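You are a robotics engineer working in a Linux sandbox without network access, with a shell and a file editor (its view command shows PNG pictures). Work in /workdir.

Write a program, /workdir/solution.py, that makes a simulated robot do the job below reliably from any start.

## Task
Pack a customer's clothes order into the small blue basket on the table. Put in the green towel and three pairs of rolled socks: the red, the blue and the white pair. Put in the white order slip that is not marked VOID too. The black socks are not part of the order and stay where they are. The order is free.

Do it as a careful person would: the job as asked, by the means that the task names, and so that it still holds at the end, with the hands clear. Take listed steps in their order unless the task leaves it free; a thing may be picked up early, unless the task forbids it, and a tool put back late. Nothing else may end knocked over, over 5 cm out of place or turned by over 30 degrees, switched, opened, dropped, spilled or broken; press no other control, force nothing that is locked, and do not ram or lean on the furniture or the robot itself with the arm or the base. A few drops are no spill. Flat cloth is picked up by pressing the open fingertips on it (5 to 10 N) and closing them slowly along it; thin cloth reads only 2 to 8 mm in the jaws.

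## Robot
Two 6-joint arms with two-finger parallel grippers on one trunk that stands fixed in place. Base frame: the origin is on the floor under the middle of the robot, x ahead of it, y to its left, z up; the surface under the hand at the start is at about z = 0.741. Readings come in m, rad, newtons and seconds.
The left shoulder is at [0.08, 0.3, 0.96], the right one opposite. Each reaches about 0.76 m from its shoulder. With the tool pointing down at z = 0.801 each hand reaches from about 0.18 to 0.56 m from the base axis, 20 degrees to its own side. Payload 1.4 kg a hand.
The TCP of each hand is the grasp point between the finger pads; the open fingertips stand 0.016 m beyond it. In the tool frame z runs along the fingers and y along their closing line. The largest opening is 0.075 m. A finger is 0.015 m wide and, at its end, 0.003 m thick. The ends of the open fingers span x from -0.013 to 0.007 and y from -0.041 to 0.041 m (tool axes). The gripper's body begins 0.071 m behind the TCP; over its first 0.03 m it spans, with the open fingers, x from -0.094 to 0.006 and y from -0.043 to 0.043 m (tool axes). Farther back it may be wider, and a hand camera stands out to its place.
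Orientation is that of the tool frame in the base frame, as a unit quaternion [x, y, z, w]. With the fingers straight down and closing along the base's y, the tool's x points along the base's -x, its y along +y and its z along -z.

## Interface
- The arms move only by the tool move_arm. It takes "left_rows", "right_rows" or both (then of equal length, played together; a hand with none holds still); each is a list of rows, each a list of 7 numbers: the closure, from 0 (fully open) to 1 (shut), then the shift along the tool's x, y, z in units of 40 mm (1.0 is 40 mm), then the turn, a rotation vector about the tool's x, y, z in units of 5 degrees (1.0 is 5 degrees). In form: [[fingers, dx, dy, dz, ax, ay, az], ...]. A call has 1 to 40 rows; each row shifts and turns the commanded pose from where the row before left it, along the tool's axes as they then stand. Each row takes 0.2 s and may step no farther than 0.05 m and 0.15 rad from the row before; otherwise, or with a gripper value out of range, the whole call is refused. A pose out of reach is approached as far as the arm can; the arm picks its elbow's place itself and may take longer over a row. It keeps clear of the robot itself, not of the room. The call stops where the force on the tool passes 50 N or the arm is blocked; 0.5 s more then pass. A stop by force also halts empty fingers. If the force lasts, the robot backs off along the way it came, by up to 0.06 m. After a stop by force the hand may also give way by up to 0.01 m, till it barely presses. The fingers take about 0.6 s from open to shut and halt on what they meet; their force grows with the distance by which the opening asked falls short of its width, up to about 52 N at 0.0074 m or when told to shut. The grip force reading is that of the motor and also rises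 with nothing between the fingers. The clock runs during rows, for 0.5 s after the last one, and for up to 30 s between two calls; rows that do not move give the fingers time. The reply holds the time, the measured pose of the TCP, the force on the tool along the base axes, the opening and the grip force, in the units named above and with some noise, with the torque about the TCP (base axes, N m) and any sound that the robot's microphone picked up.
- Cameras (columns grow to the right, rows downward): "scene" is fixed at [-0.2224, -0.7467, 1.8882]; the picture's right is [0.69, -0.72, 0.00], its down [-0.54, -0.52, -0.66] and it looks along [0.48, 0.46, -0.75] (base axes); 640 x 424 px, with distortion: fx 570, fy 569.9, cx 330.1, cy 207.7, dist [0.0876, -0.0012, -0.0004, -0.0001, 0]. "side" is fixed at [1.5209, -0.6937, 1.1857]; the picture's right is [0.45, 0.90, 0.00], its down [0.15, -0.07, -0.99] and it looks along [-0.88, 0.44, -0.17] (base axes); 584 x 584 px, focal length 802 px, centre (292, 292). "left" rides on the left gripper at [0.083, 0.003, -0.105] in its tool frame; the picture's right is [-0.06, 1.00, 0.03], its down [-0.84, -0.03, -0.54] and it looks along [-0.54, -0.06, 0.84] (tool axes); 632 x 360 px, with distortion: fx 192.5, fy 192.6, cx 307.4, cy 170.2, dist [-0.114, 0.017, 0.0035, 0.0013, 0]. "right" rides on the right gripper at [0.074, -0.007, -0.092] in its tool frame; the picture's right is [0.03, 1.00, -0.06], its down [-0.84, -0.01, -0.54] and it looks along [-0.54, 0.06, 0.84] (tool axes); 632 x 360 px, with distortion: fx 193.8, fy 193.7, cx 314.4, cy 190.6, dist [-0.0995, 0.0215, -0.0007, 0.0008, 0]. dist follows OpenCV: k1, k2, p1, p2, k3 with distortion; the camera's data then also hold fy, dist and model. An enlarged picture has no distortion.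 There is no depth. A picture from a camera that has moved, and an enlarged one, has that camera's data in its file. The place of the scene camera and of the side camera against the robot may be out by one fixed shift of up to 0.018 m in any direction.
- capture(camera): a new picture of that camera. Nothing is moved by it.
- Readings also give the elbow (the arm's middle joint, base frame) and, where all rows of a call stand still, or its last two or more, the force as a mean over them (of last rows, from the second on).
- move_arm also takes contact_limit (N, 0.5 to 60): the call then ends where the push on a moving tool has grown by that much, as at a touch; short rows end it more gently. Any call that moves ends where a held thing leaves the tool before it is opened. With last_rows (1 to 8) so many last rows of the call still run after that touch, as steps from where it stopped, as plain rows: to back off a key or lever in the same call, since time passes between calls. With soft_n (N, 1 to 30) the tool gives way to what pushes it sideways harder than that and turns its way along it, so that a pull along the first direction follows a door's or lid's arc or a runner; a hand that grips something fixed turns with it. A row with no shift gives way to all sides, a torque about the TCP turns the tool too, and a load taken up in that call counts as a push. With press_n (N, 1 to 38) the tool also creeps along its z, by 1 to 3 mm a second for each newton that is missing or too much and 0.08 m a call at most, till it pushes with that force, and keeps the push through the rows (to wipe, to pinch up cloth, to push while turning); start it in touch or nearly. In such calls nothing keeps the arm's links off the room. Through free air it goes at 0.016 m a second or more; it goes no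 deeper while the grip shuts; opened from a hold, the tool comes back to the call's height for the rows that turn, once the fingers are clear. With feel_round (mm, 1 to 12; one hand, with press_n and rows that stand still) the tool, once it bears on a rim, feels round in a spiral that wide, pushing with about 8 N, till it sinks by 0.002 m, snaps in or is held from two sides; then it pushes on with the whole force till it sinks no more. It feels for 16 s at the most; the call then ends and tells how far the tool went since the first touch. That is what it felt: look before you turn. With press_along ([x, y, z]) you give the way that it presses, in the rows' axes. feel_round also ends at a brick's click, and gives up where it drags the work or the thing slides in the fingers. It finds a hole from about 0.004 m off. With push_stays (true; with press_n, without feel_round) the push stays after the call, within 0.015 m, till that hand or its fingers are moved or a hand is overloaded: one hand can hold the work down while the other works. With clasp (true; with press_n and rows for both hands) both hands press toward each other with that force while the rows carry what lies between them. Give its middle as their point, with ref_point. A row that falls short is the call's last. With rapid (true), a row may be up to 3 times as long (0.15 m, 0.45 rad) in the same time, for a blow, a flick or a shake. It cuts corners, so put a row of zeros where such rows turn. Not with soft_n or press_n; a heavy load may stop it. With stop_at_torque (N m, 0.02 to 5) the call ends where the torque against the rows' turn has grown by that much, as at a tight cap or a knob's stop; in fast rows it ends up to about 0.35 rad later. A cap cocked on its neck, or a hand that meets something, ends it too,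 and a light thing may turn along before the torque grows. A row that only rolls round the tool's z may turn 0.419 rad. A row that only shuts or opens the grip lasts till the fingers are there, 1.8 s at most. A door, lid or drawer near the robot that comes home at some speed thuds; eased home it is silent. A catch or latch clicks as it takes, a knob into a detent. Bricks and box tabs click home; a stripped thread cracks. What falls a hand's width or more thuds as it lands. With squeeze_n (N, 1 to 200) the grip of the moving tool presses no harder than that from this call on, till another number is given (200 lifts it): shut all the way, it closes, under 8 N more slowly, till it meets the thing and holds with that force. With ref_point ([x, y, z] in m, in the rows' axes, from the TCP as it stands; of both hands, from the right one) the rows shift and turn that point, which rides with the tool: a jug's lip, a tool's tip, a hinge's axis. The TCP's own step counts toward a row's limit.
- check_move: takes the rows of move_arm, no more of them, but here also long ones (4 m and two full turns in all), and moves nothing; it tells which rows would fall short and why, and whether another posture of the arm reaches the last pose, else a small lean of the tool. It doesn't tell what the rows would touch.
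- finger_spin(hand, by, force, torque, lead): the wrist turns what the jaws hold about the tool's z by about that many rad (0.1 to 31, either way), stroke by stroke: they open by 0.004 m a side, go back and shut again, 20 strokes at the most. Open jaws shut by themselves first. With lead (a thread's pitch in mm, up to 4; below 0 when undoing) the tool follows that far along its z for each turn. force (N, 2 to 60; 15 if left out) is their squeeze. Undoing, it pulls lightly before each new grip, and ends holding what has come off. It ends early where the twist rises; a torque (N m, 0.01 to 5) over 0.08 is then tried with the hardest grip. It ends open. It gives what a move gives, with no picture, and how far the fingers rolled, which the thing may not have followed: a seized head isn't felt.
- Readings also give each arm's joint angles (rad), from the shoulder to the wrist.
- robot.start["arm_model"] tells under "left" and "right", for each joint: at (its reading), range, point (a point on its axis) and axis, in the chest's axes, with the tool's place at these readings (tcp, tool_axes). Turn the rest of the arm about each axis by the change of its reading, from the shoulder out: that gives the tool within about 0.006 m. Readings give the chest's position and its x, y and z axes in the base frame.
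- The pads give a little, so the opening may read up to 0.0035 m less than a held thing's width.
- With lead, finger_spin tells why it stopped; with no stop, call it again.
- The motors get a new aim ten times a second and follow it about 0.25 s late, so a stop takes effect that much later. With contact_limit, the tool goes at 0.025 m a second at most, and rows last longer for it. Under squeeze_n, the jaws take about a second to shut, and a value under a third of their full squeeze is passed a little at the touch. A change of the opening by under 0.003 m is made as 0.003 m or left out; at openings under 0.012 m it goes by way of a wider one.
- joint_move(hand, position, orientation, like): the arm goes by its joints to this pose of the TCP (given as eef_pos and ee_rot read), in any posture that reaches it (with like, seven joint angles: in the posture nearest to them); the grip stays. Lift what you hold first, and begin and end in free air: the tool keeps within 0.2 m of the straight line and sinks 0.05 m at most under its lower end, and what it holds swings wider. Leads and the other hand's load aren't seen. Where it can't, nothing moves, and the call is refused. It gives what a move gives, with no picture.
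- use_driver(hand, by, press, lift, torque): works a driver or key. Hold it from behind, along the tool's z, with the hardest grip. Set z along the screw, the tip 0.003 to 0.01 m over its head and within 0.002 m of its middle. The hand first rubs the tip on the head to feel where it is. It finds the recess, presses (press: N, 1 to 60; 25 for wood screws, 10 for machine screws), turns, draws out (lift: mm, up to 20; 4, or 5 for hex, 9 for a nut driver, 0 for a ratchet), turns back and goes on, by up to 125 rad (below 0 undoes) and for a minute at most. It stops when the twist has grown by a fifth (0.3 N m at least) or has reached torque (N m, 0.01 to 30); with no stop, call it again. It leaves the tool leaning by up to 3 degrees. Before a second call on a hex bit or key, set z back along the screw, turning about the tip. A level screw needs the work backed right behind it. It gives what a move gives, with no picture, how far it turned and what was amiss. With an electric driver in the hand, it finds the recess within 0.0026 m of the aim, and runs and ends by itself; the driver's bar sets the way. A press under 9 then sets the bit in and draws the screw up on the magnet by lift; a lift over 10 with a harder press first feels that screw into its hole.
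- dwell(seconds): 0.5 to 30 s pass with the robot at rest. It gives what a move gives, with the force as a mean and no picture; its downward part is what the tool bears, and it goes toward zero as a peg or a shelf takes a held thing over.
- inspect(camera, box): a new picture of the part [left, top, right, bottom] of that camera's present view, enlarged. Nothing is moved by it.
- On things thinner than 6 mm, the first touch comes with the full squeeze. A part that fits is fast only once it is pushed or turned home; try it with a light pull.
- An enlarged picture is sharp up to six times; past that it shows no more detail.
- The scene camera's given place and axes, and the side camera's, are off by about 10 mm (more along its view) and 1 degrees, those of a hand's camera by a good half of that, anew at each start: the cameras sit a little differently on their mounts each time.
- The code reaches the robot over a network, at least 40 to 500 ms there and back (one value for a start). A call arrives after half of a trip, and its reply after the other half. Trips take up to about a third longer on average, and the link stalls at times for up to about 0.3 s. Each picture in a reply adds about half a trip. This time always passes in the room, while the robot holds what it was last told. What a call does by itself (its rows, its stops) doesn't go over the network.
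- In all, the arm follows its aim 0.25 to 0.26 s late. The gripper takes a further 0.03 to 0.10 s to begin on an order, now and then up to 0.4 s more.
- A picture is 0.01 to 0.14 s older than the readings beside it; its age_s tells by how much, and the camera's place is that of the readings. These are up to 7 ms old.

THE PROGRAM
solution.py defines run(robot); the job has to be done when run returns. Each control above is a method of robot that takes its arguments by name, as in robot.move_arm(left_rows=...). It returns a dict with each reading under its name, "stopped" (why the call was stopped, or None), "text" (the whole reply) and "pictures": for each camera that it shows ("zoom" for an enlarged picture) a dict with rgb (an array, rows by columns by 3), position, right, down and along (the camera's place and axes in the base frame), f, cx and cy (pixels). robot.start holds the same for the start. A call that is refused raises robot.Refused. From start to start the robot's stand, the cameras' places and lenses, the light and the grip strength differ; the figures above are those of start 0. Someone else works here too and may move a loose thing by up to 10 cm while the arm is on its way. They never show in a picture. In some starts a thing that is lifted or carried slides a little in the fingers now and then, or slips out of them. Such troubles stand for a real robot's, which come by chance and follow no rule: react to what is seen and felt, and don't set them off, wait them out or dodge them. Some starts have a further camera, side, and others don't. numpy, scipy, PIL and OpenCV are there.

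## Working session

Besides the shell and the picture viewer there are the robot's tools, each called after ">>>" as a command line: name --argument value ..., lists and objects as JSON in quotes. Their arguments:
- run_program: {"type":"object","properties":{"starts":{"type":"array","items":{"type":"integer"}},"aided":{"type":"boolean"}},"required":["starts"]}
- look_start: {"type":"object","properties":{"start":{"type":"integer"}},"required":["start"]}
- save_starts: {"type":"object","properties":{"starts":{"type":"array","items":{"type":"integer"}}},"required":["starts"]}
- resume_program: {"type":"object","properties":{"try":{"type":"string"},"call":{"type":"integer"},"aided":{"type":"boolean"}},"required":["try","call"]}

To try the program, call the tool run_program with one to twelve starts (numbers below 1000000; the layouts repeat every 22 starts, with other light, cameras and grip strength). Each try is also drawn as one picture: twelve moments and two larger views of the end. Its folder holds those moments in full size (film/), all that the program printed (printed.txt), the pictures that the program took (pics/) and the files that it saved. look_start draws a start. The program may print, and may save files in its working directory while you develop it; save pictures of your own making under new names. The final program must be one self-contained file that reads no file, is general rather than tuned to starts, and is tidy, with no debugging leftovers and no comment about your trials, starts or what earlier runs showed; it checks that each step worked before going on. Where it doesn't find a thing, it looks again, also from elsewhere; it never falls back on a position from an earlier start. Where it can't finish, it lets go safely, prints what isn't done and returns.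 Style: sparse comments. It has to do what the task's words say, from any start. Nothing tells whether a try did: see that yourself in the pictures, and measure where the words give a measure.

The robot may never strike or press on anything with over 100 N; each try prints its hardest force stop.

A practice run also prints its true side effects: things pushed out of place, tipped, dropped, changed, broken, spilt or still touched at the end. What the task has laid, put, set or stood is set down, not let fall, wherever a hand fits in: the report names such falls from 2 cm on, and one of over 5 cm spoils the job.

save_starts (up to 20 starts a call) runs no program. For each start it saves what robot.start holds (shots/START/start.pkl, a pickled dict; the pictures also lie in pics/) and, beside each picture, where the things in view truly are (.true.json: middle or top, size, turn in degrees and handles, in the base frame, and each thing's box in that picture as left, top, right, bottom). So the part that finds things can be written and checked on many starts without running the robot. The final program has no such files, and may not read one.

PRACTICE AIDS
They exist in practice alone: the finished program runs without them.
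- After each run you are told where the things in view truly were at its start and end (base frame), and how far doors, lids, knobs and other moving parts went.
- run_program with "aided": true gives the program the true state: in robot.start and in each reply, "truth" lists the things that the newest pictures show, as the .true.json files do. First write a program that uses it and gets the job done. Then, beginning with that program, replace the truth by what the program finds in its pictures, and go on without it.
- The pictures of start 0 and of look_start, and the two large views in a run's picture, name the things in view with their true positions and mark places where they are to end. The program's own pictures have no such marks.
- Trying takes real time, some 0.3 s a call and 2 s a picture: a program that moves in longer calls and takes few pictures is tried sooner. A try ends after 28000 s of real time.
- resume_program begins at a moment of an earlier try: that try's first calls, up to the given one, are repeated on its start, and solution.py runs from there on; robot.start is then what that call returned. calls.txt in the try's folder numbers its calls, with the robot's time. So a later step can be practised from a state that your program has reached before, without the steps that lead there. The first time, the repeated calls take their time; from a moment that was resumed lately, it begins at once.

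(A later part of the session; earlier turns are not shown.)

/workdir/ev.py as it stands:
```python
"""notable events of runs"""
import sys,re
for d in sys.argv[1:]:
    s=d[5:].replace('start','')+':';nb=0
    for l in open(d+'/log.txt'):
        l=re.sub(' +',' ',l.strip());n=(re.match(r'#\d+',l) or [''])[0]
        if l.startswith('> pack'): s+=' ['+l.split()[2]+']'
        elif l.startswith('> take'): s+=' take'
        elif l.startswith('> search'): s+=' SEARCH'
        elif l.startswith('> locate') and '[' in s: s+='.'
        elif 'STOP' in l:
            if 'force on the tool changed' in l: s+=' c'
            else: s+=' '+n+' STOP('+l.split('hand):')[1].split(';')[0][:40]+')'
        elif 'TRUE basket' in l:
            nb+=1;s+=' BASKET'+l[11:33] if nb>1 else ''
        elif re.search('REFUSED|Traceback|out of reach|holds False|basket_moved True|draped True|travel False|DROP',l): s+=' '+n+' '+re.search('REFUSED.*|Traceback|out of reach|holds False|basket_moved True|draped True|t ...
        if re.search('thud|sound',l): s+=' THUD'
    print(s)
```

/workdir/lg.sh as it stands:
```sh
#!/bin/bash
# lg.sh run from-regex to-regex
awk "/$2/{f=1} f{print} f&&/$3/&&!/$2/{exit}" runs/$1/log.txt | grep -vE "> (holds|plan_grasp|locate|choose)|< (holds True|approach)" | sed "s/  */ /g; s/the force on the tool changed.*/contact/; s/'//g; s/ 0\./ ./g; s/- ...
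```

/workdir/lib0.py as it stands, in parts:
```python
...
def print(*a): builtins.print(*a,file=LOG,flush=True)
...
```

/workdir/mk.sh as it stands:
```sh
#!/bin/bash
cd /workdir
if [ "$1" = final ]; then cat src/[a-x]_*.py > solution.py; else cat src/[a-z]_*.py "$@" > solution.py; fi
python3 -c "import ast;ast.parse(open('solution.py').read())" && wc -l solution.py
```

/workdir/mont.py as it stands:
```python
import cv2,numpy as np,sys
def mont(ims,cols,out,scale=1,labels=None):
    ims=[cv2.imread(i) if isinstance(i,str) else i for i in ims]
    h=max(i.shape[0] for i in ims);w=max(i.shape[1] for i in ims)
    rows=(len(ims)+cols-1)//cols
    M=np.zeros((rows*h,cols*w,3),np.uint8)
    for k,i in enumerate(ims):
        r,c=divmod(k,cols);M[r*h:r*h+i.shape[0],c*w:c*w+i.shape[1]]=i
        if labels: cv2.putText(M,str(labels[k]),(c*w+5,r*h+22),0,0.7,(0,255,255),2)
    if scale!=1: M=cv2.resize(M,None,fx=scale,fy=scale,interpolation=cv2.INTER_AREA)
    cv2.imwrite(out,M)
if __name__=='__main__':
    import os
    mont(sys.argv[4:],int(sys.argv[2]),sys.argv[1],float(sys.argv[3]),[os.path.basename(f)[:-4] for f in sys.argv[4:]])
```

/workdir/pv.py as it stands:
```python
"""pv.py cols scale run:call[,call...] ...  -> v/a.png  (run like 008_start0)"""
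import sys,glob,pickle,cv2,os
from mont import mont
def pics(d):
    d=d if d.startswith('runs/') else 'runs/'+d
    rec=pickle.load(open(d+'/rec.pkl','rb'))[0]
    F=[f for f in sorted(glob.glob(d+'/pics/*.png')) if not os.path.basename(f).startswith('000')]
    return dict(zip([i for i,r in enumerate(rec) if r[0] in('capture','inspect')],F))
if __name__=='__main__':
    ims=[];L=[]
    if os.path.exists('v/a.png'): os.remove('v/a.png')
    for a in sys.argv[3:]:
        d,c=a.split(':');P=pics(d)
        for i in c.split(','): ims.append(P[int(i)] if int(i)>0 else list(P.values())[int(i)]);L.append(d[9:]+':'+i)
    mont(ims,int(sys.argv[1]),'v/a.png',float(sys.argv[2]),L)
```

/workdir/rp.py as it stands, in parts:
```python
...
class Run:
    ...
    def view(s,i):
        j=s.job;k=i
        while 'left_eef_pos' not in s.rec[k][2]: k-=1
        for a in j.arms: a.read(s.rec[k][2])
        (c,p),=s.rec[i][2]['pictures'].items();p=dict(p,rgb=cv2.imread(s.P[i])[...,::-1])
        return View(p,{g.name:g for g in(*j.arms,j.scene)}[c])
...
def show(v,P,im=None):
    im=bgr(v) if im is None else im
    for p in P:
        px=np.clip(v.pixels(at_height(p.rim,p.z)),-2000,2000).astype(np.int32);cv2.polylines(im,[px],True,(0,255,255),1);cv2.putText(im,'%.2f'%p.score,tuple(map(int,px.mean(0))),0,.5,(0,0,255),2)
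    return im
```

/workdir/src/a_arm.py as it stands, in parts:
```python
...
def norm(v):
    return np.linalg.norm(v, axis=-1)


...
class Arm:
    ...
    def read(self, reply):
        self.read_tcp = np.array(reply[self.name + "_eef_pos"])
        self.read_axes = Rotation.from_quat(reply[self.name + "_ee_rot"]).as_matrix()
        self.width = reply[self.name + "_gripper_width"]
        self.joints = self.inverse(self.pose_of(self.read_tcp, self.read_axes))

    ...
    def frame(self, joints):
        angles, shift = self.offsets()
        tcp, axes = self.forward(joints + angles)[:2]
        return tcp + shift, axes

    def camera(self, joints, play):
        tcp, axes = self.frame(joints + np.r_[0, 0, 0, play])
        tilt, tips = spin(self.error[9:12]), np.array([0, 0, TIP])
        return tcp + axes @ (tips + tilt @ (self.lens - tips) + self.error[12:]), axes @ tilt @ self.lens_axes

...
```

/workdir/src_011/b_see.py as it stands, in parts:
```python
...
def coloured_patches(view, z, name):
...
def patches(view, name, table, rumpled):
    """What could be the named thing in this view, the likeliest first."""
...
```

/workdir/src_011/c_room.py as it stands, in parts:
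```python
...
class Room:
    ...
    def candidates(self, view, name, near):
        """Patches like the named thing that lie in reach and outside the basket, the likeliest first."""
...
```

>>> run_program --starts '[306,307,308,309,310,311]' --aided true

```text
start 306: the program ran to its end; ended at 523 s after 188 calls; force stops 0; side effects: none; picture: runs/013_start306/film.png
truly, at the start (base frame, m): order slip middle [0.482, -0.405, 0.686], its own corners [[0.538, -0.45, 0.686], [0.543, -0.368, 0.686], [0.426, -0.36, 0.686], [0.421, -0.443, 0.686]], 100% lying open; small basket middle [0.44, 0.004, 0.786], turned 90.0 degrees; green towel middle [0.432, 0.355, 0.691], its own corners [[0.292, 0.208, 0.688], [0.289, 0.501, 0.688], [0.289, 0.501, 0.694], [0.292, 0.208, 0.694]], 53% lying open; rolled socks middle [0.305, -0.252, 0.71]; rolled socks middle [0.442, -0.251, 0.71]; rolled socks middle [0.306, -0.369, 0.71]; rolled socks middle [0.347, -0.525, 0.71]; folded pyjama trousers middle [0.803, -0.218, 0.787]; clear plastic bag middle [0.829, -0.225, 0.778]; striped scarf middle [0.819, -0.2, 0.827], its own corners [[0.663, -0.205, 0.801], [0.74, -0.065, 0.792], [0.739, -0.064, 0.807], [0.659, -0.204, 0.822]], 26% lying open; folded joggers middle [0.811, -0.215, 0.759]; folded jumper middle [0.808, -0.228, 0.731]; folded vest middle [0.83, -0.218, 0.812]
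truly, at the end (base frame, m): order slip middle [0.424, -0.027, 0.703], its own corners [[0.398, 0.027, 0.724], [0.389, -0.044, 0.695], [0.443, -0.073, 0.724], [0.481, -0.037, 0.691]], 59% lying open; small basket middle [0.452, 0.021, 0.786], turned 93.0 degrees; green towel middle [0.491, 0.041, 0.749], its own corners [[0.43, -0.045, 0.748], [0.49, -0.006, 0.741], [0.5, 0.019, 0.696], [0.452, 0.022, 0.744]], 16% lying open; rolled socks middle [0.513, 0.057, 0.714]; rolled socks middle [0.409, 0.063, 0.715]; rolled socks middle [0.492, -0.026, 0.714]; rolled socks middle [0.347, -0.525, 0.71]
The order is packed.

start 307: the program ran to its end; ended at 569 s after 213 calls; force stops 0; side effects: socks on the floor; picture: runs/013_start307/film.png
truly, at the start (base frame, m): order slip middle [0.507, -0.425, 0.732], its own corners [[0.566, -0.473, 0.731], [0.572, -0.385, 0.731], [0.448, -0.377, 0.731], [0.443, -0.465, 0.731]], 100% lying open; small basket middle [0.463, 0.009, 0.84], turned 90.0 degrees; green towel middle [0.456, 0.381, 0.737], its own corners [[0.306, 0.225, 0.734], [0.304, 0.535, 0.734], [0.304, 0.535, 0.74], [0.306, 0.225, 0.74]], 53% lying open; rolled socks middle [0.32, -0.262, 0.757]; rolled socks middle [0.465, -0.261, 0.757]; rolled socks middle [0.321, -0.386, 0.757]; rolled socks middle [0.364, -0.551, 0.757]
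truly, at the end (base frame, m): order slip middle [0.437, -0.018, 0.743], its own corners [[0.451, 0.053, 0.743], [0.378, 0.017, 0.737], [0.413, -0.083, 0.746], [0.493, -0.059, 0.743]], 85% lying open; small basket middle [0.463, 0.009, 0.84], turned 90.0 degrees; green towel middle [0.444, 0.037, 0.789], its own corners [[0.363, 0.087, 0.777], [0.425, -0.007, 0.756], [0.526, -0.024, 0.739], [0.348, 0.072, 0.739]], 14% lying open; rolled socks middle [0.119, -0.257, 0.033]; rolled socks middle [0.532, 0.042, 0.761]; rolled socks middle [0.386, 0.057, 0.774]; rolled socks middle [0.364, -0.551, 0.757]
Not packed: red socks

start 308: the program ran to its end; ended at 477 s after 171 calls; force stops 0; side effects: none; picture: runs/013_start308/film.png
truly, at the start (base frame, m): order slip middle [0.46, -0.52, 0.742], its own corners [[0.518, -0.572, 0.741], [0.528, -0.483, 0.741], [0.403, -0.468, 0.741], [0.392, -0.557, 0.741]], 100% lying open; small basket middle [0.441, -0.075, 0.843], turned 87.0 degrees; green towel middle [0.456, 0.305, 0.747], its own corners [[0.294, 0.154, 0.744], [0.31, 0.471, 0.744], [0.311, 0.471, 0.75], [0.294, 0.154, 0.75]], 53% lying open; rolled socks middle [0.279, -0.343, 0.767]; rolled socks middle [0.427, -0.35, 0.767]; rolled socks middle [0.273, -0.469, 0.767]; rolled socks middle [0.306, -0.64, 0.767]
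truly, at the end (base frame, m): order slip middle [0.451, -0.022, 0.757], its own corners [[0.464, 0.046, 0.762], [0.508, -0.014, 0.788], [0.458, -0.092, 0.761], [0.391, -0.041, 0.767]], 73% lying open; small basket middle [0.439, -0.082, 0.843], turned 87.0 degrees; green towel middle [0.424, -0.098, 0.818], its own corners [[0.35, -0.12, 0.784], [0.423, -0.126, 0.749], [0.512, -0.078, 0.806], [0.458, -0.144, 0.79]], 12% lying open; rolled socks middle [0.425, 0.005, 0.774]; rolled socks middle [0.508, -0.087, 0.772]; rolled socks middle [0.393, -0.1, 0.771]; rolled socks middle [0.306, -0.64, 0.767]
The order is packed.

start 309: the program ran to its end; ended at 412 s after 169 calls; force stops 0; side effects: none; picture: runs/013_start309/film.png
truly, at the start (base frame, m): order slip middle [0.43, -0.493, 0.657], its own corners [[0.48, -0.542, 0.656], [0.493, -0.462, 0.656], [0.381, -0.443, 0.656], [0.367, -0.523, 0.656]], 100% lying open; small basket middle [0.432, -0.092, 0.75], turned 84.0 degrees; green towel middle [0.462, 0.249, 0.661], its own corners [[0.31, 0.121, 0.659], [0.338, 0.404, 0.659], [0.339, 0.404, 0.664], [0.31, 0.121, 0.665]], 53% lying open; rolled socks middle [0.275, -0.325, 0.68]; rolled socks middle [0.408, -0.339, 0.68]; rolled socks middle [0.264, -0.439, 0.68]
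truly, at the end (base frame, m): order slip middle [0.394, -0.128, 0.671], its own corners [[0.44, -0.083, 0.664], [0.36, -0.074, 0.664], [0.364, -0.173, 0.699], [0.403, -0.189, 0.667]], 69% lying open; small basket middle [0.432, -0.092, 0.75], turned 84.0 degrees; green towel middle [0.467, -0.1, 0.712], its own corners [[0.389, -0.13, 0.68], [0.52, -0.119, 0.663], [0.542, -0.081, 0.664], [0.382, -0.114, 0.691]], 17% lying open; rolled socks middle [0.463, -0.02, 0.684]; rolled socks middle [0.428, -0.157, 0.684]; rolled socks middle [0.396, -0.066, 0.685]; rolled socks middle [0.287, -0.594, 0.68]
The order is packed.

start 310: the program ran to its end; ended at 459 s after 187 calls; force stops 0; side effects: none; picture: runs/013_start310/film.png
truly, at the start (base frame, m): order slip middle [0.506, -0.317, 0.662], its own corners [[0.561, -0.362, 0.662], [0.566, -0.281, 0.662], [0.452, -0.272, 0.662], [0.446, -0.354, 0.662]], 100% lying open; small basket middle [0.468, 0.085, 0.758], turned 90.0 degrees; green towel middle [0.464, 0.43, 0.667], its own corners [[0.324, 0.286, 0.665], [0.325, 0.574, 0.665], [0.325, 0.574, 0.67], [0.325, 0.286, 0.67]], 53% lying open; rolled socks middle [0.334, -0.165, 0.686]; rolled socks middle [0.468, -0.165, 0.686]; rolled socks middle [0.334, -0.28, 0.686]; rolled socks middle [0.372, -0.433, 0.686]
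truly, at the end (base frame, m): order slip middle [0.486, 0.088, 0.671], its own corners [[0.553, 0.086, 0.667], [0.495, 0.033, 0.667], [0.42, 0.089, 0.669], [0.471, 0.127, 0.668]], 86% lying open; small basket middle [0.474, 0.097, 0.758], turned 91.0 degrees; green towel middle [0.49, 0.125, 0.732], its own corners [[0.449, 0.06, 0.669], [0.554, 0.171, 0.715], [0.556, 0.176, 0.705], [0.419, 0.107, 0.709]], 13% lying open; rolled socks middle [0.518, 0.16, 0.689]; rolled socks middle [0.524, 0.083, 0.692]; rolled socks middle [0.399, 0.075, 0.69]; rolled socks middle [0.372, -0.433, 0.686]
The order is packed.

start 311: the program ran to its end; ended at 469 s after 188 calls; force stops 0; side effects: none; picture: runs/013_start311/film.png
truly, at the start (base frame, m): order slip middle [0.511, -0.444, 0.663], its own corners [[0.567, -0.485, 0.662], [0.568, -0.405, 0.662], [0.454, -0.404, 0.662], [0.453, -0.484, 0.662]], 100% lying open; small basket middle [0.45, -0.05, 0.762], turned 93.0 degrees; green towel middle [0.426, 0.29, 0.667], its own corners [[0.297, 0.141, 0.665], [0.281, 0.424, 0.665], [0.281, 0.424, 0.67], [0.297, 0.141, 0.67]], 53% lying open; rolled socks middle [0.332, -0.304, 0.685]; rolled socks middle [0.464, -0.296, 0.685]; rolled socks middle [0.338, -0.417, 0.685]; rolled socks middle [0.385, -0.567, 0.685]; folded pyjama trousers middle [0.812, -0.248, 0.76]; striped scarf middle [0.827, -0.229, 0.798], its own corners [[0.676, -0.242, 0.774], [0.744, -0.103, 0.764], [0.743, -0.101, 0.779], [0.672, -0.242, 0.794]], 26% lying open; clear plastic bag middle [0.837, -0.252, 0.749]
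truly, at the end (base frame, m): order slip middle [0.409, -0.077, 0.674], its own corners [[0.462, -0.099, 0.669], [0.432, -0.025, 0.673], [0.363, -0.075, 0.695], [0.387, -0.123, 0.668]], 64% lying open; small basket middle [0.45, -0.05, 0.762], turned 93.0 degrees; green towel middle [0.486, -0.025, 0.725], its own corners [[0.495, -0.15, 0.714], [0.44, -0.099, 0.724], [0.541, -0.014, 0.692], [0.403, -0.055, 0.694]], 17% lying open; rolled socks middle [0.447, 0.027, 0.69]; rolled socks middle [0.531, -0.049, 0.69]; rolled socks middle [0.439, -0.076, 0.691]; rolled socks middle [0.385, -0.567, 0.685]
The order is packed.
```

```bash
cd /workdir && ./mk.sh final; python3 ev.py runs/013_* | sed 's/  TRAVEL FALSE  HOLDS FALSE//g; s/STOP( the held thing left the tool)/L/g'
```

```text
1105 solution.py
013_306: [slip]. take  DROP SLIP 25/36 RIM-0.00 Z0.31 SEARCH.. take  HOLDS FALSE. SEARCH.. take BASKET [0.442 0.011 0.786] { BASKET [0.444 0.015 0.786] { BASKET [0.452 0.021 0.786] {  BASKET_MOVED TRUE c [red]. take [blue].. take [white]. take  DROP WHITE 33/40 RIM-0.01 Z0.30 SEARCH.. take [towel]. take  DROP TOWEL 17/23 RIM+0.01 Z0.51 SEARCH... take c
013_307: [slip]. take [red]. take  DROP RED 12/19 RIM+0.01 Z0.32 SEARCH.. take #61 L SEARCH.......... [blue]. take  DROP BLUE 11/18 RIM+0.02 Z0.32 SEARCH.. take c [white]. take  DROP WHITE 13/20 RIM+0.02 Z0.32 SEARCH... take  HOLDS FALSE.. take c [towel]. take  DROP TOWEL 18/25 RIM+0.02 Z0.52 SEARCH..... take
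013_308: [slip]. take  DROP SLIP 27/40 RIM-0.00 Z0.31 SEARCH.. take  HOLDS FALSE [red]. take  DROP RED 23/40 RIM-0.00 Z0.30 SEARCH.. take [blue].. take [white]. take  DROP WHITE 19/35 RIM+0.05 Z0.30 SEARCH.. take [towel]. take  DROP TOWEL 24/33 RIM+0.00 Z0.51  DRAPED TRUE take BASKET [ 0.441 -0.078 0.843] BASKET [ 0.44 -0.082 0.843]  c
013_309: [slip]. take  HOLDS FALSE. take #35 L #37 L  DROP SLIP 26/36 RIM-0.02 Z0.30 [red]. take [blue]. take  DROP BLUE 12/16 RIM-0.05 Z0.29 [white]. take  DROP WHITE 11/17 RIM+0.03 Z0.29 SEARCH.. take [towel]. take  DROP TOWEL 16/24 RIM+0.03 Z0.49 SEARCH..... SEARCH..... take
013_310: [slip]. take  DROP SLIP 15/24 RIM+0.03 Z0.30 SEARCH.. take BASKET [0.472 0.091 0.758] { BASKET [0.474 0.097 0.758] {  BASKET_MOVED TRUE [red]. take  DROP RED 19/34 RIM+0.03 Z0.29 SEARCH... take c [blue]. take  DROP BLUE 11/16 RIM-0.01 Z0.29 SEARCH.. take c c [white]. take  DROP WHITE 28/39 RIM-0.02 Z0.29 [towel]. take  DROP TOWEL 15/22 RIM+0.04 Z0.50 SEARCH.... take
013_311: [slip]. take  DROP SLIP 20/36 RIM+0.04 Z0.31 SEARCH.. take [red]. take  DROP RED 21/40 RIM+0.01 Z0.31 SEARCH.. take [blue]. SEARCH.. take  DROP BLUE 10/18 RIM+0.04 Z0.30 SEARCH.. take [white]. take [towel]. take  DROP TOWEL 16/24 RIM+0.04 Z0.51 SEARCH.. take c
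```

```bash
cd /workdir && ./lg.sh 013_start307 "DROP red" "check_basket.*x" 190 | grep -vE "travel|capture|put_back|load" | head -32; echo; ./lg.sh 013_start308 "search slip" "pack red" 190 | grep -vE "travel|capture|put_back|load|basket_moved"; ./lg.sh 013_start311 "pack blue" "search" 150; ./lg.sh 013_start306 "holds False .0s" "zzz" 150 | head -0; grep -n "capture" runs/013_start307/log.txt | sed -n 17,24p
```

```text
 DROP red 12/19 rim+0.01 z0.32
 #46 t136 r n7 [ .379 -.181 .318 .214 .13 1.61 ] w .0 g 44.8 F [-2.4, -1.2, -1.9] 
 TRUE sock [ .376 -.281 .756] {top_z: .784}
 TRUE sock [ .317 -.394 .757] {top_z: .784}
 #47 t137 r n3 [ .379 -.181 .318 .214 .13 1.61 ] w .0 g 44.9 F [-1.7, -1.1, -1.7] 
 < holds False .0s
 > check_basket red right
 #48 t141 r n17 [ .358 -.076 .32 .303 -.009 -.025] w .075 g .1 F [2.7, -.2, 1.2] 
 > basket_moved [Vr]
 < basket_moved False .0s
 < check_basket None {slip: ([ .012, -.027])} .0076 .3s
 < try_packing True 2.2s
 > try_packing red
 > search red [ .379 -.181]
 #50 t145 r n13 [ .41 -.387 .291 .167 -.006 1.184] w .075 g .1 F [-5.4, 1.7, -3.2] 
 #52 t148 r n7 [ .293 -.422 .292 .117 .001 .579] w .075 g .0 F [-.2, 1.3, -1.6] 
 < locate (array([ .373, -.28 ]), .93, e0.6, 3) .2s
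 < search True .5s
 > approach red
 < plan_grasp [right [ .373 -.28 .762 .466 .169 .549] [ .32 -.314 .841 .44 .232 .682]] .2s
 #55 t151 r n8 [ .319 -.314 .113 .45 .217 .649] w .075 g .0 F [-.3, -.8, 2.5] 
 < locate [] .0s
 < plan_grasp [right [ .373 -.28 .762 .466 .169 .549] [ .32 -.314 .841 .44 .232 .682]] .2s
 > take red right [ .373 -.28 .762 .466 .169 .549] [ .32 -.314 .841 .44 .232 .682]
 #57 t153 r n4 [ .342 -.296 .068 .447 .204 .613] w .075 g .0 F [-1.3, -.7, 2.5] 
 #58 t156 r n6 {contact_limit: 14} [ .373 -.282 .034 .469 .162 .543] w .075 g .1 F [-2.1, -.3, 2.5] 
 TRUE sock [ .381 -.276 .756] {top_z: .786}
 #59 t162 r n3 {squeeze_n: 20} [ .376 -.281 .034 .474 .16 .54 ] w .0194 g 14.7 F [-.1, .2, 2.4] 
 TRUE sock [ .385 -.277 .756] {top_z: .787}
 #60 t165 r n7 [ .319 -.311 .104 .44 .221 .657] w .0138 g 16.5 F [6.0, .0, -.9] 
 TRUE sock [ .331 -.305 .811] {top_z: .844}
 > deliver red right [ .373 -.28 .762 .466 .169 .549]

 > search slip [ .43 -.253]
 #33 t87 r n13 [ .384 -.458 .279 .17 -.001 1.212] w .075 g .0 F [-7.8, 4.5, -4.5] 
 #35 t90 r n7 [ .295 -.42 .284 .156 .003 .577] w .075 g .1 F [2.9, -.7, .4] 
 < locate (array([ .476, -.279]), 1.87, e5.8, 2) .4s
 < search True .7s
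 > approach slip
 < plan_grasp [right [ .48 -.299 .758 .602 .423 .539] [ .423 -.335 .821 .545 .497 .666]] .1s
 #38 t94 r n9 [ .421 -.336 .085 .555 .492 .658] w .075 g .0 F [.3, -1.2, 2.3] 
 < locate [] .1s
 < plan_grasp [right [ .48 -.299 .758 .602 .423 .539] [ .423 -.335 .821 .545 .497 .666]] .1s
 > take slip right [ .48 -.299 .758 .602 .423 .539] [ .423 -.335 .821 .545 .497 .666]
 > pinch right [ .48 -.299 .758 .602 .423 .539] .04 9
 #40 t97 r n8 [ .476 -.296 .046 .588 .437 .546] w .04 g .2 F [-2.3, -.3, 1.8] 
 TRUE slip [ .529 -.305 .761] {lies_open: .7, top_z: .793}
 #41 t98 r n2 [ .481 -.298 .032 .604 .423 .532] w .04 g .0 F [-1.9, -.3, 2.0] 
 TRUE slip [ .528 -.302 .761] {lies_open: .72, top_z: .788}
 #42 t100 r n3 [ .484 -.3 .015 .617 .421 .534] w .04 g .0 F [-.3, -1.0, 2.4] 
 TRUE slip [ .529 -.302 .757] {lies_open: .74, top_z: .785}
 #43 t102 r n8 {squeeze_n: 200, press_n: 9} [ .485 -.299 .013 .663 .43 .531] w .04 g .3 F [-2.9, -1.6, 9.9] 
 TRUE slip [ .532 -.304 .756] {lies_open: .73, top_z: .788}
 #44 t108 r n10 {press_n: 9} [ .502 -.299 .011 .781 .449 .532] w .0012 g 41.4 F [-1.7, -1.2, 10.8] 
 TRUE slip [ .527 -.325 .757] {lies_open: .69, top_z: .788}
 #45 t109 r n5 [ .478 -.298 .013 .655 .433 .532] w .0012 g 41.9 F [.3, -.1, -.6] 
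 TRUE slip [ .502 -.324 .756] {lies_open: .69, top_z: .788}
 TRUE sock [ .422 -.351 .767] {top_z: .795}
 #46 t112 r n7 [ .417 -.334 .076 .501 .468 .666] w .0009 g 41.0 F [2.0, .9, -2.7] 
 TRUE slip [ .43 -.362 .796] {lies_open: .27, top_z: .835}
 TRUE sock [ .377 -.387 .769] {top_z: .799}
 > deliver slip right [ .48 -.299 .758 .602 .423 .539]
 > plan_place right .7635 .035 [.005 .05]
 < plan_place [[ .436 -.072 .77 . . 1.8 ] [ .436 -.072 1.051 . . 1.8 ]] .8s
 #47 t119 r n29 [ .435 -.074 .315 .312 -.011 1.739] w .0005 g 38.7 F [-6.8, -4.9, -5.1] 
 TRUE slip [ .482 -.051 1.043] {lies_open: .66, top_z: 1.074}
 TRUE sock [ .381 -.382 .767] {top_z: .795}
 < holds False .0s
 > check_basket slip right
 #48 t124 r n18 [ .323 -.137 .302 .288 -.024 -.052] w .075 g .1 F [6.1, 3.3, 4.5] 
 TRUE slip [ .449 -.024 .764] {lies_open: .71, top_z: .794}
 < check_basket None {slip: ([. , .034])} .0061 .3s
 < try_packing True 2.6s
> pack red
> pack blue
 > put_back
 > try_packing blue
 > approach blue
 < plan_grasp [right [ .463 -.299 .687 -.121 .466 1.834] [ .472 -.361 .765 -.19 .444 1.992]] .2s
 > travel right [ .472 -.361 .765 -.19 .444 1.992]
 #90 t224 r n26 [ .479 -.365 .115 -.176 .432 2.009] w .0748 g .1 F [-1.0, .2, 1.2] 
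 #91 capture {camera: right}
 < locate [] .0s
 < try_packing True .4s
 > put_back
 > try_packing blue
 > search blue [ .463 -.299]
183:      #53 capture {'camera': 'right'}
184:      #54 capture {'camera': 'scene'}
193:      #56 capture {'camera': 'right'}
226:      #64 capture {'camera': 'right'}
236:      #66 capture {'camera': 'right'}
239:      #68 capture {'camera': 'right'}
240:      #69 capture {'camera': 'scene'}
245:      #71 capture {'camera': 'right'}
```

```bash
cd /workdir && sed -n 208,224p runs/013_start307/log.txt | sed 's/  */ /g' | cut -c1-200; cat > t12.py <<'E'
from rp import *
ims=[]
for a in sys.argv[1:]:
    d,c,n=a.split(':');R=Run(d);j=R.job;v=R.view(int(c))
    if n.endswith('r') : n=n[:-1];j.rumpled.add(n)
    P=patches(v,n,j.table.z,n in j.rumpled);C=j.candidates(v,n,None)
    if not P and n in('red','blue'): P=list(coloured_patches(v,j.table.z+.026,n))
    print(a,[(p.centre,round(float(p.score),2),round(p.length,3),round(p.width,3),round(p.fill,2),round(float(p.shown),2)) for p in P[:3]],len(C),'cam',v.camera()[0]-[0,0,j.table.z])
    im=show(v,P);im[v.hidden>0]//=2;ims.append(im)
cv2.imwrite('v/a.png',np.vstack([np.hstack(ims[i:i+2]) for i in range(0,len(ims),2)]))
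E
python3 t12.py 013_start307:56:red 013_start311:91:blue 013_start308:39:slipr 013_start308:34:slipr
```

```text
 < holds True 0.0s
 > deliver red right [ 0.373 -0.28 0.762 0.466 0.169 0.549]
 > load red
 < load [0.005 0.04] 0.0s
 > plan_place right 0.7673 0.075 [0.005 0.04] [] 3
 < plan_place [[ 0.46 0.07 0.768 0.14 0.25 -1.8 ] [ 0.459 0.012 1.046 0.14 0.25 -1.8 ]] 0.7s
 > travel right [ 0.459 0.012 1.046 0.14 0.25 -1.8 ] [0.005 0.04] red
 #61 t171 r n32 [ 0.392 -0.144 0.314 0.397 0.235 -0.665] w 0.0 g 16.8 F [-0.5, -2.1, -1.0] STOP stopped in row 21 (right hand): the held thing left the tool; the commanded pose is now the measured one
 TRUE sock [ 0.286 -0.291 0.766] {'top_z': 0.801}
 < travel False 0.3s
 > holds right red
 #62 t172 r n3 [ 0.392 -0.145 0.314 0.399 0.234 -0.666] w 0.0 g 16.6 F [-0.6, -0.1, 0.8] 
 TRUE sock [ 0.119 -0.257 0.033] {'top_z': 0.06}
 < holds False 0.0s
 > put_back
 > check_basket red right
 > travel right [ 0.357 -0.073 1.051 0.3 0. 0. ]
013_start307:56:red [(array([ 0.388, -0.276]), 0.0, 0.136, 0.081, 0.8, 1.0)] 0 cam [ 0.224 -0.38   0.157]
013_start311:91:blue [(array([0.339, 0.277]), 0.0, 1.242, 0.478, 0.5, 0.24), (array([0.387, 0.748]), 0.0, 0.301, 0.061, 0.75, 0.0), (array([0.471, 0.741]), 0.0, 0.175, 0.063, 0.74, 0.0)] 0 cam [ 0.504 -0.481  0.169]
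013_start308:39:slipr [(array([0.622, 0.217]), 0.73, 0.072, 0.038, 0.82, 1.0)] 0 cam [ 0.317 -0.413  0.106]
013_start308:34:slipr [(array([ 0.476, -0.279]), 0.59, 0.103, 0.089, 0.78, 0.72), (array([ 0.272, -0.447]), 0.33, 0.093, 0.06, 0.73, 0.7)] 1 cam [ 0.324 -0.523  0.376]
```

View /workdir/v/a.png

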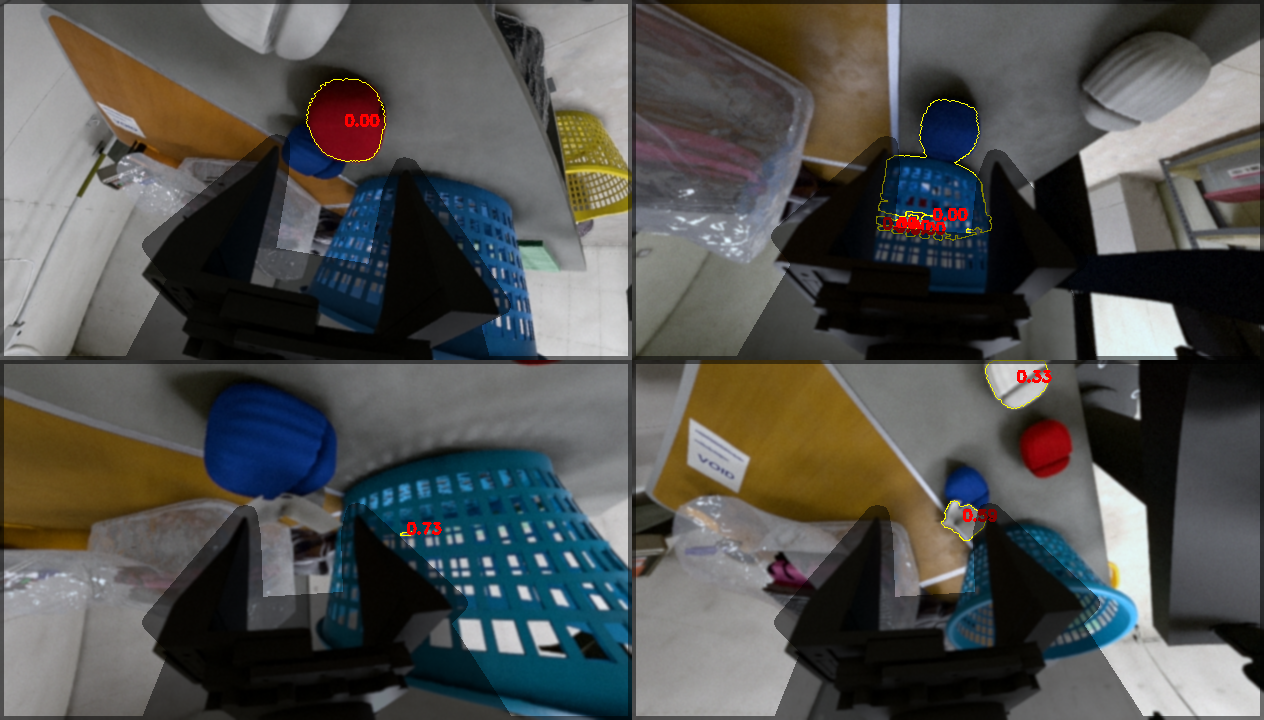

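```bash
cd /workdir && cat > t13.py <<'E'
from rp import *
rows=[]
for d in sys.argv[1:]:
    try: R=Run(d)
    except Exception as e: continue
    j=R.job;a=j.arms[0]
    for i,(n,k,o) in enumerate(R.rec):
        if k.get('squeeze_n') in(20,25,30) and 'right_rows' in k:
            out=[];W=[]
            for q in (i,i+1,i+2):
                o=R.rec[q][2]
                if 'right_eef_pos' not in o: break
                a.read(o);p,A=a.frame(a.joints);W.append(a.width*1000)
                T=o.get('truth') or [];T=T if isinstance(T,list) else T['things']
                C=[np.array(t['centre']) for t in T if t['name']=='rolled socks']
                if C: c=min(C,key=lambda c:norm(c-p));out.append(((c-p)@A*1000).round().astype(int))
                if q==i: tilt=np.arccos(-A[2,2]);h=(p[2]-j.table.z)*1000
            rows.append((W[-1]/max(W[0],1),'%s #%d tilt%.2f h%.0f'%(R.name,i,tilt,h),np.round(W,1),out))
rows.sort(key=lambda r:r[0]);print(len(rows))
for r in rows[:12]+rows[12::12]: print('%.2f'%r[0],r[1],r[2],*r[3])
E
python3 t13.py runs/01[0-3]_*
```

```text
107
0.00 013_307 #59 tilt0.50 h34 [19.4 13.8  0. ] [-4 -1 14] [ 0  1 29] [ -61 -198  244]
0.85 010_103 #63 tilt0.37 h31 [26.2 22.3 22.3] [ 4 -1  3] [5 1 7] [ 5 -2  9]
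0.86 013_307 #43 tilt0.24 h30 [22.6 19.7 19.4] [-1  5  6] [-2  3 11] [-2 -1 13]
0.86 010_103 #79 tilt0.00 h31 [26.5 22.8 22.8] [4 0 3] [5 0 5] [-1  4  8]
0.87 011_206 #60 tilt0.36 h30 [24.8 21.5 21.5]
0.87 013_307 #154 tilt0.51 h36 [21.4 18.9 18.6] [-1 -2  9] [-1 -3 15] [-10   2  24]
0.87 011_204 #58 tilt0.12 h29 [25.3 22.2 22. ]
0.88 010_100 #78 tilt0.01 h29 [26.4 23.8 23.1] [2 1 2] [2 0 3] [ 6 -1  2]
0.88 013_307 #127 tilt0.00 h29 [22.9 20.3 20.2] [-2 -2  5] [-4 -1 10] [-5  1 11]
0.88 011_205 #44 tilt0.12 h27 [24.9 22.2 22. ]
0.89 013_308 #70 tilt0.13 h30 [22.8 20.2 20.2] [9 6 3] [ 8  2 10] [ 0  7 14]
0.89 010_100 #62 tilt0.36 h28 [25.7 23.1 22.8] [2 1 1] [3 1 3] [ 2  3 -1]
0.89 012_301 #88 tilt0.24 h31 [24.5 21.8 21.8] [-4  0  6] [-4  0  9] [-2 -2 11]
0.90 010_105 #59 tilt0.47 h29 [19.7 17.7 17.7] [1 1 4] [2 1 6] [4 0 6]
0.91 013_311 #78 tilt0.38 h27 [19.3 17.6 17.6] [1 2 1] [1 2 5] [3 0 7]
0.92 013_308 #54 tilt0.12 h31 [23.  21.2 21.2] [2 5 5] [ 2  1 11] [-3 -4 14]
0.94 013_309 #97 tilt0.37 h27 [21.6 20.2 20.2] [-4 -2 -1] [-5  0  1] [-7  0  1]
0.95 011_203 #42 tilt0.25 h27 [18.7 17.4 17.7]
0.96 013_306 #99 tilt0.00 h29 [20.  19.2 19.2] [ 5  3 -2] [4 1 1] [ 6 -2  1]
0.98 013_310 #135 tilt0.00 h28 [18.4 18.2 18.1] [ 2 -3  2] [ 2 -2  2] [ 5 -1  4]
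```

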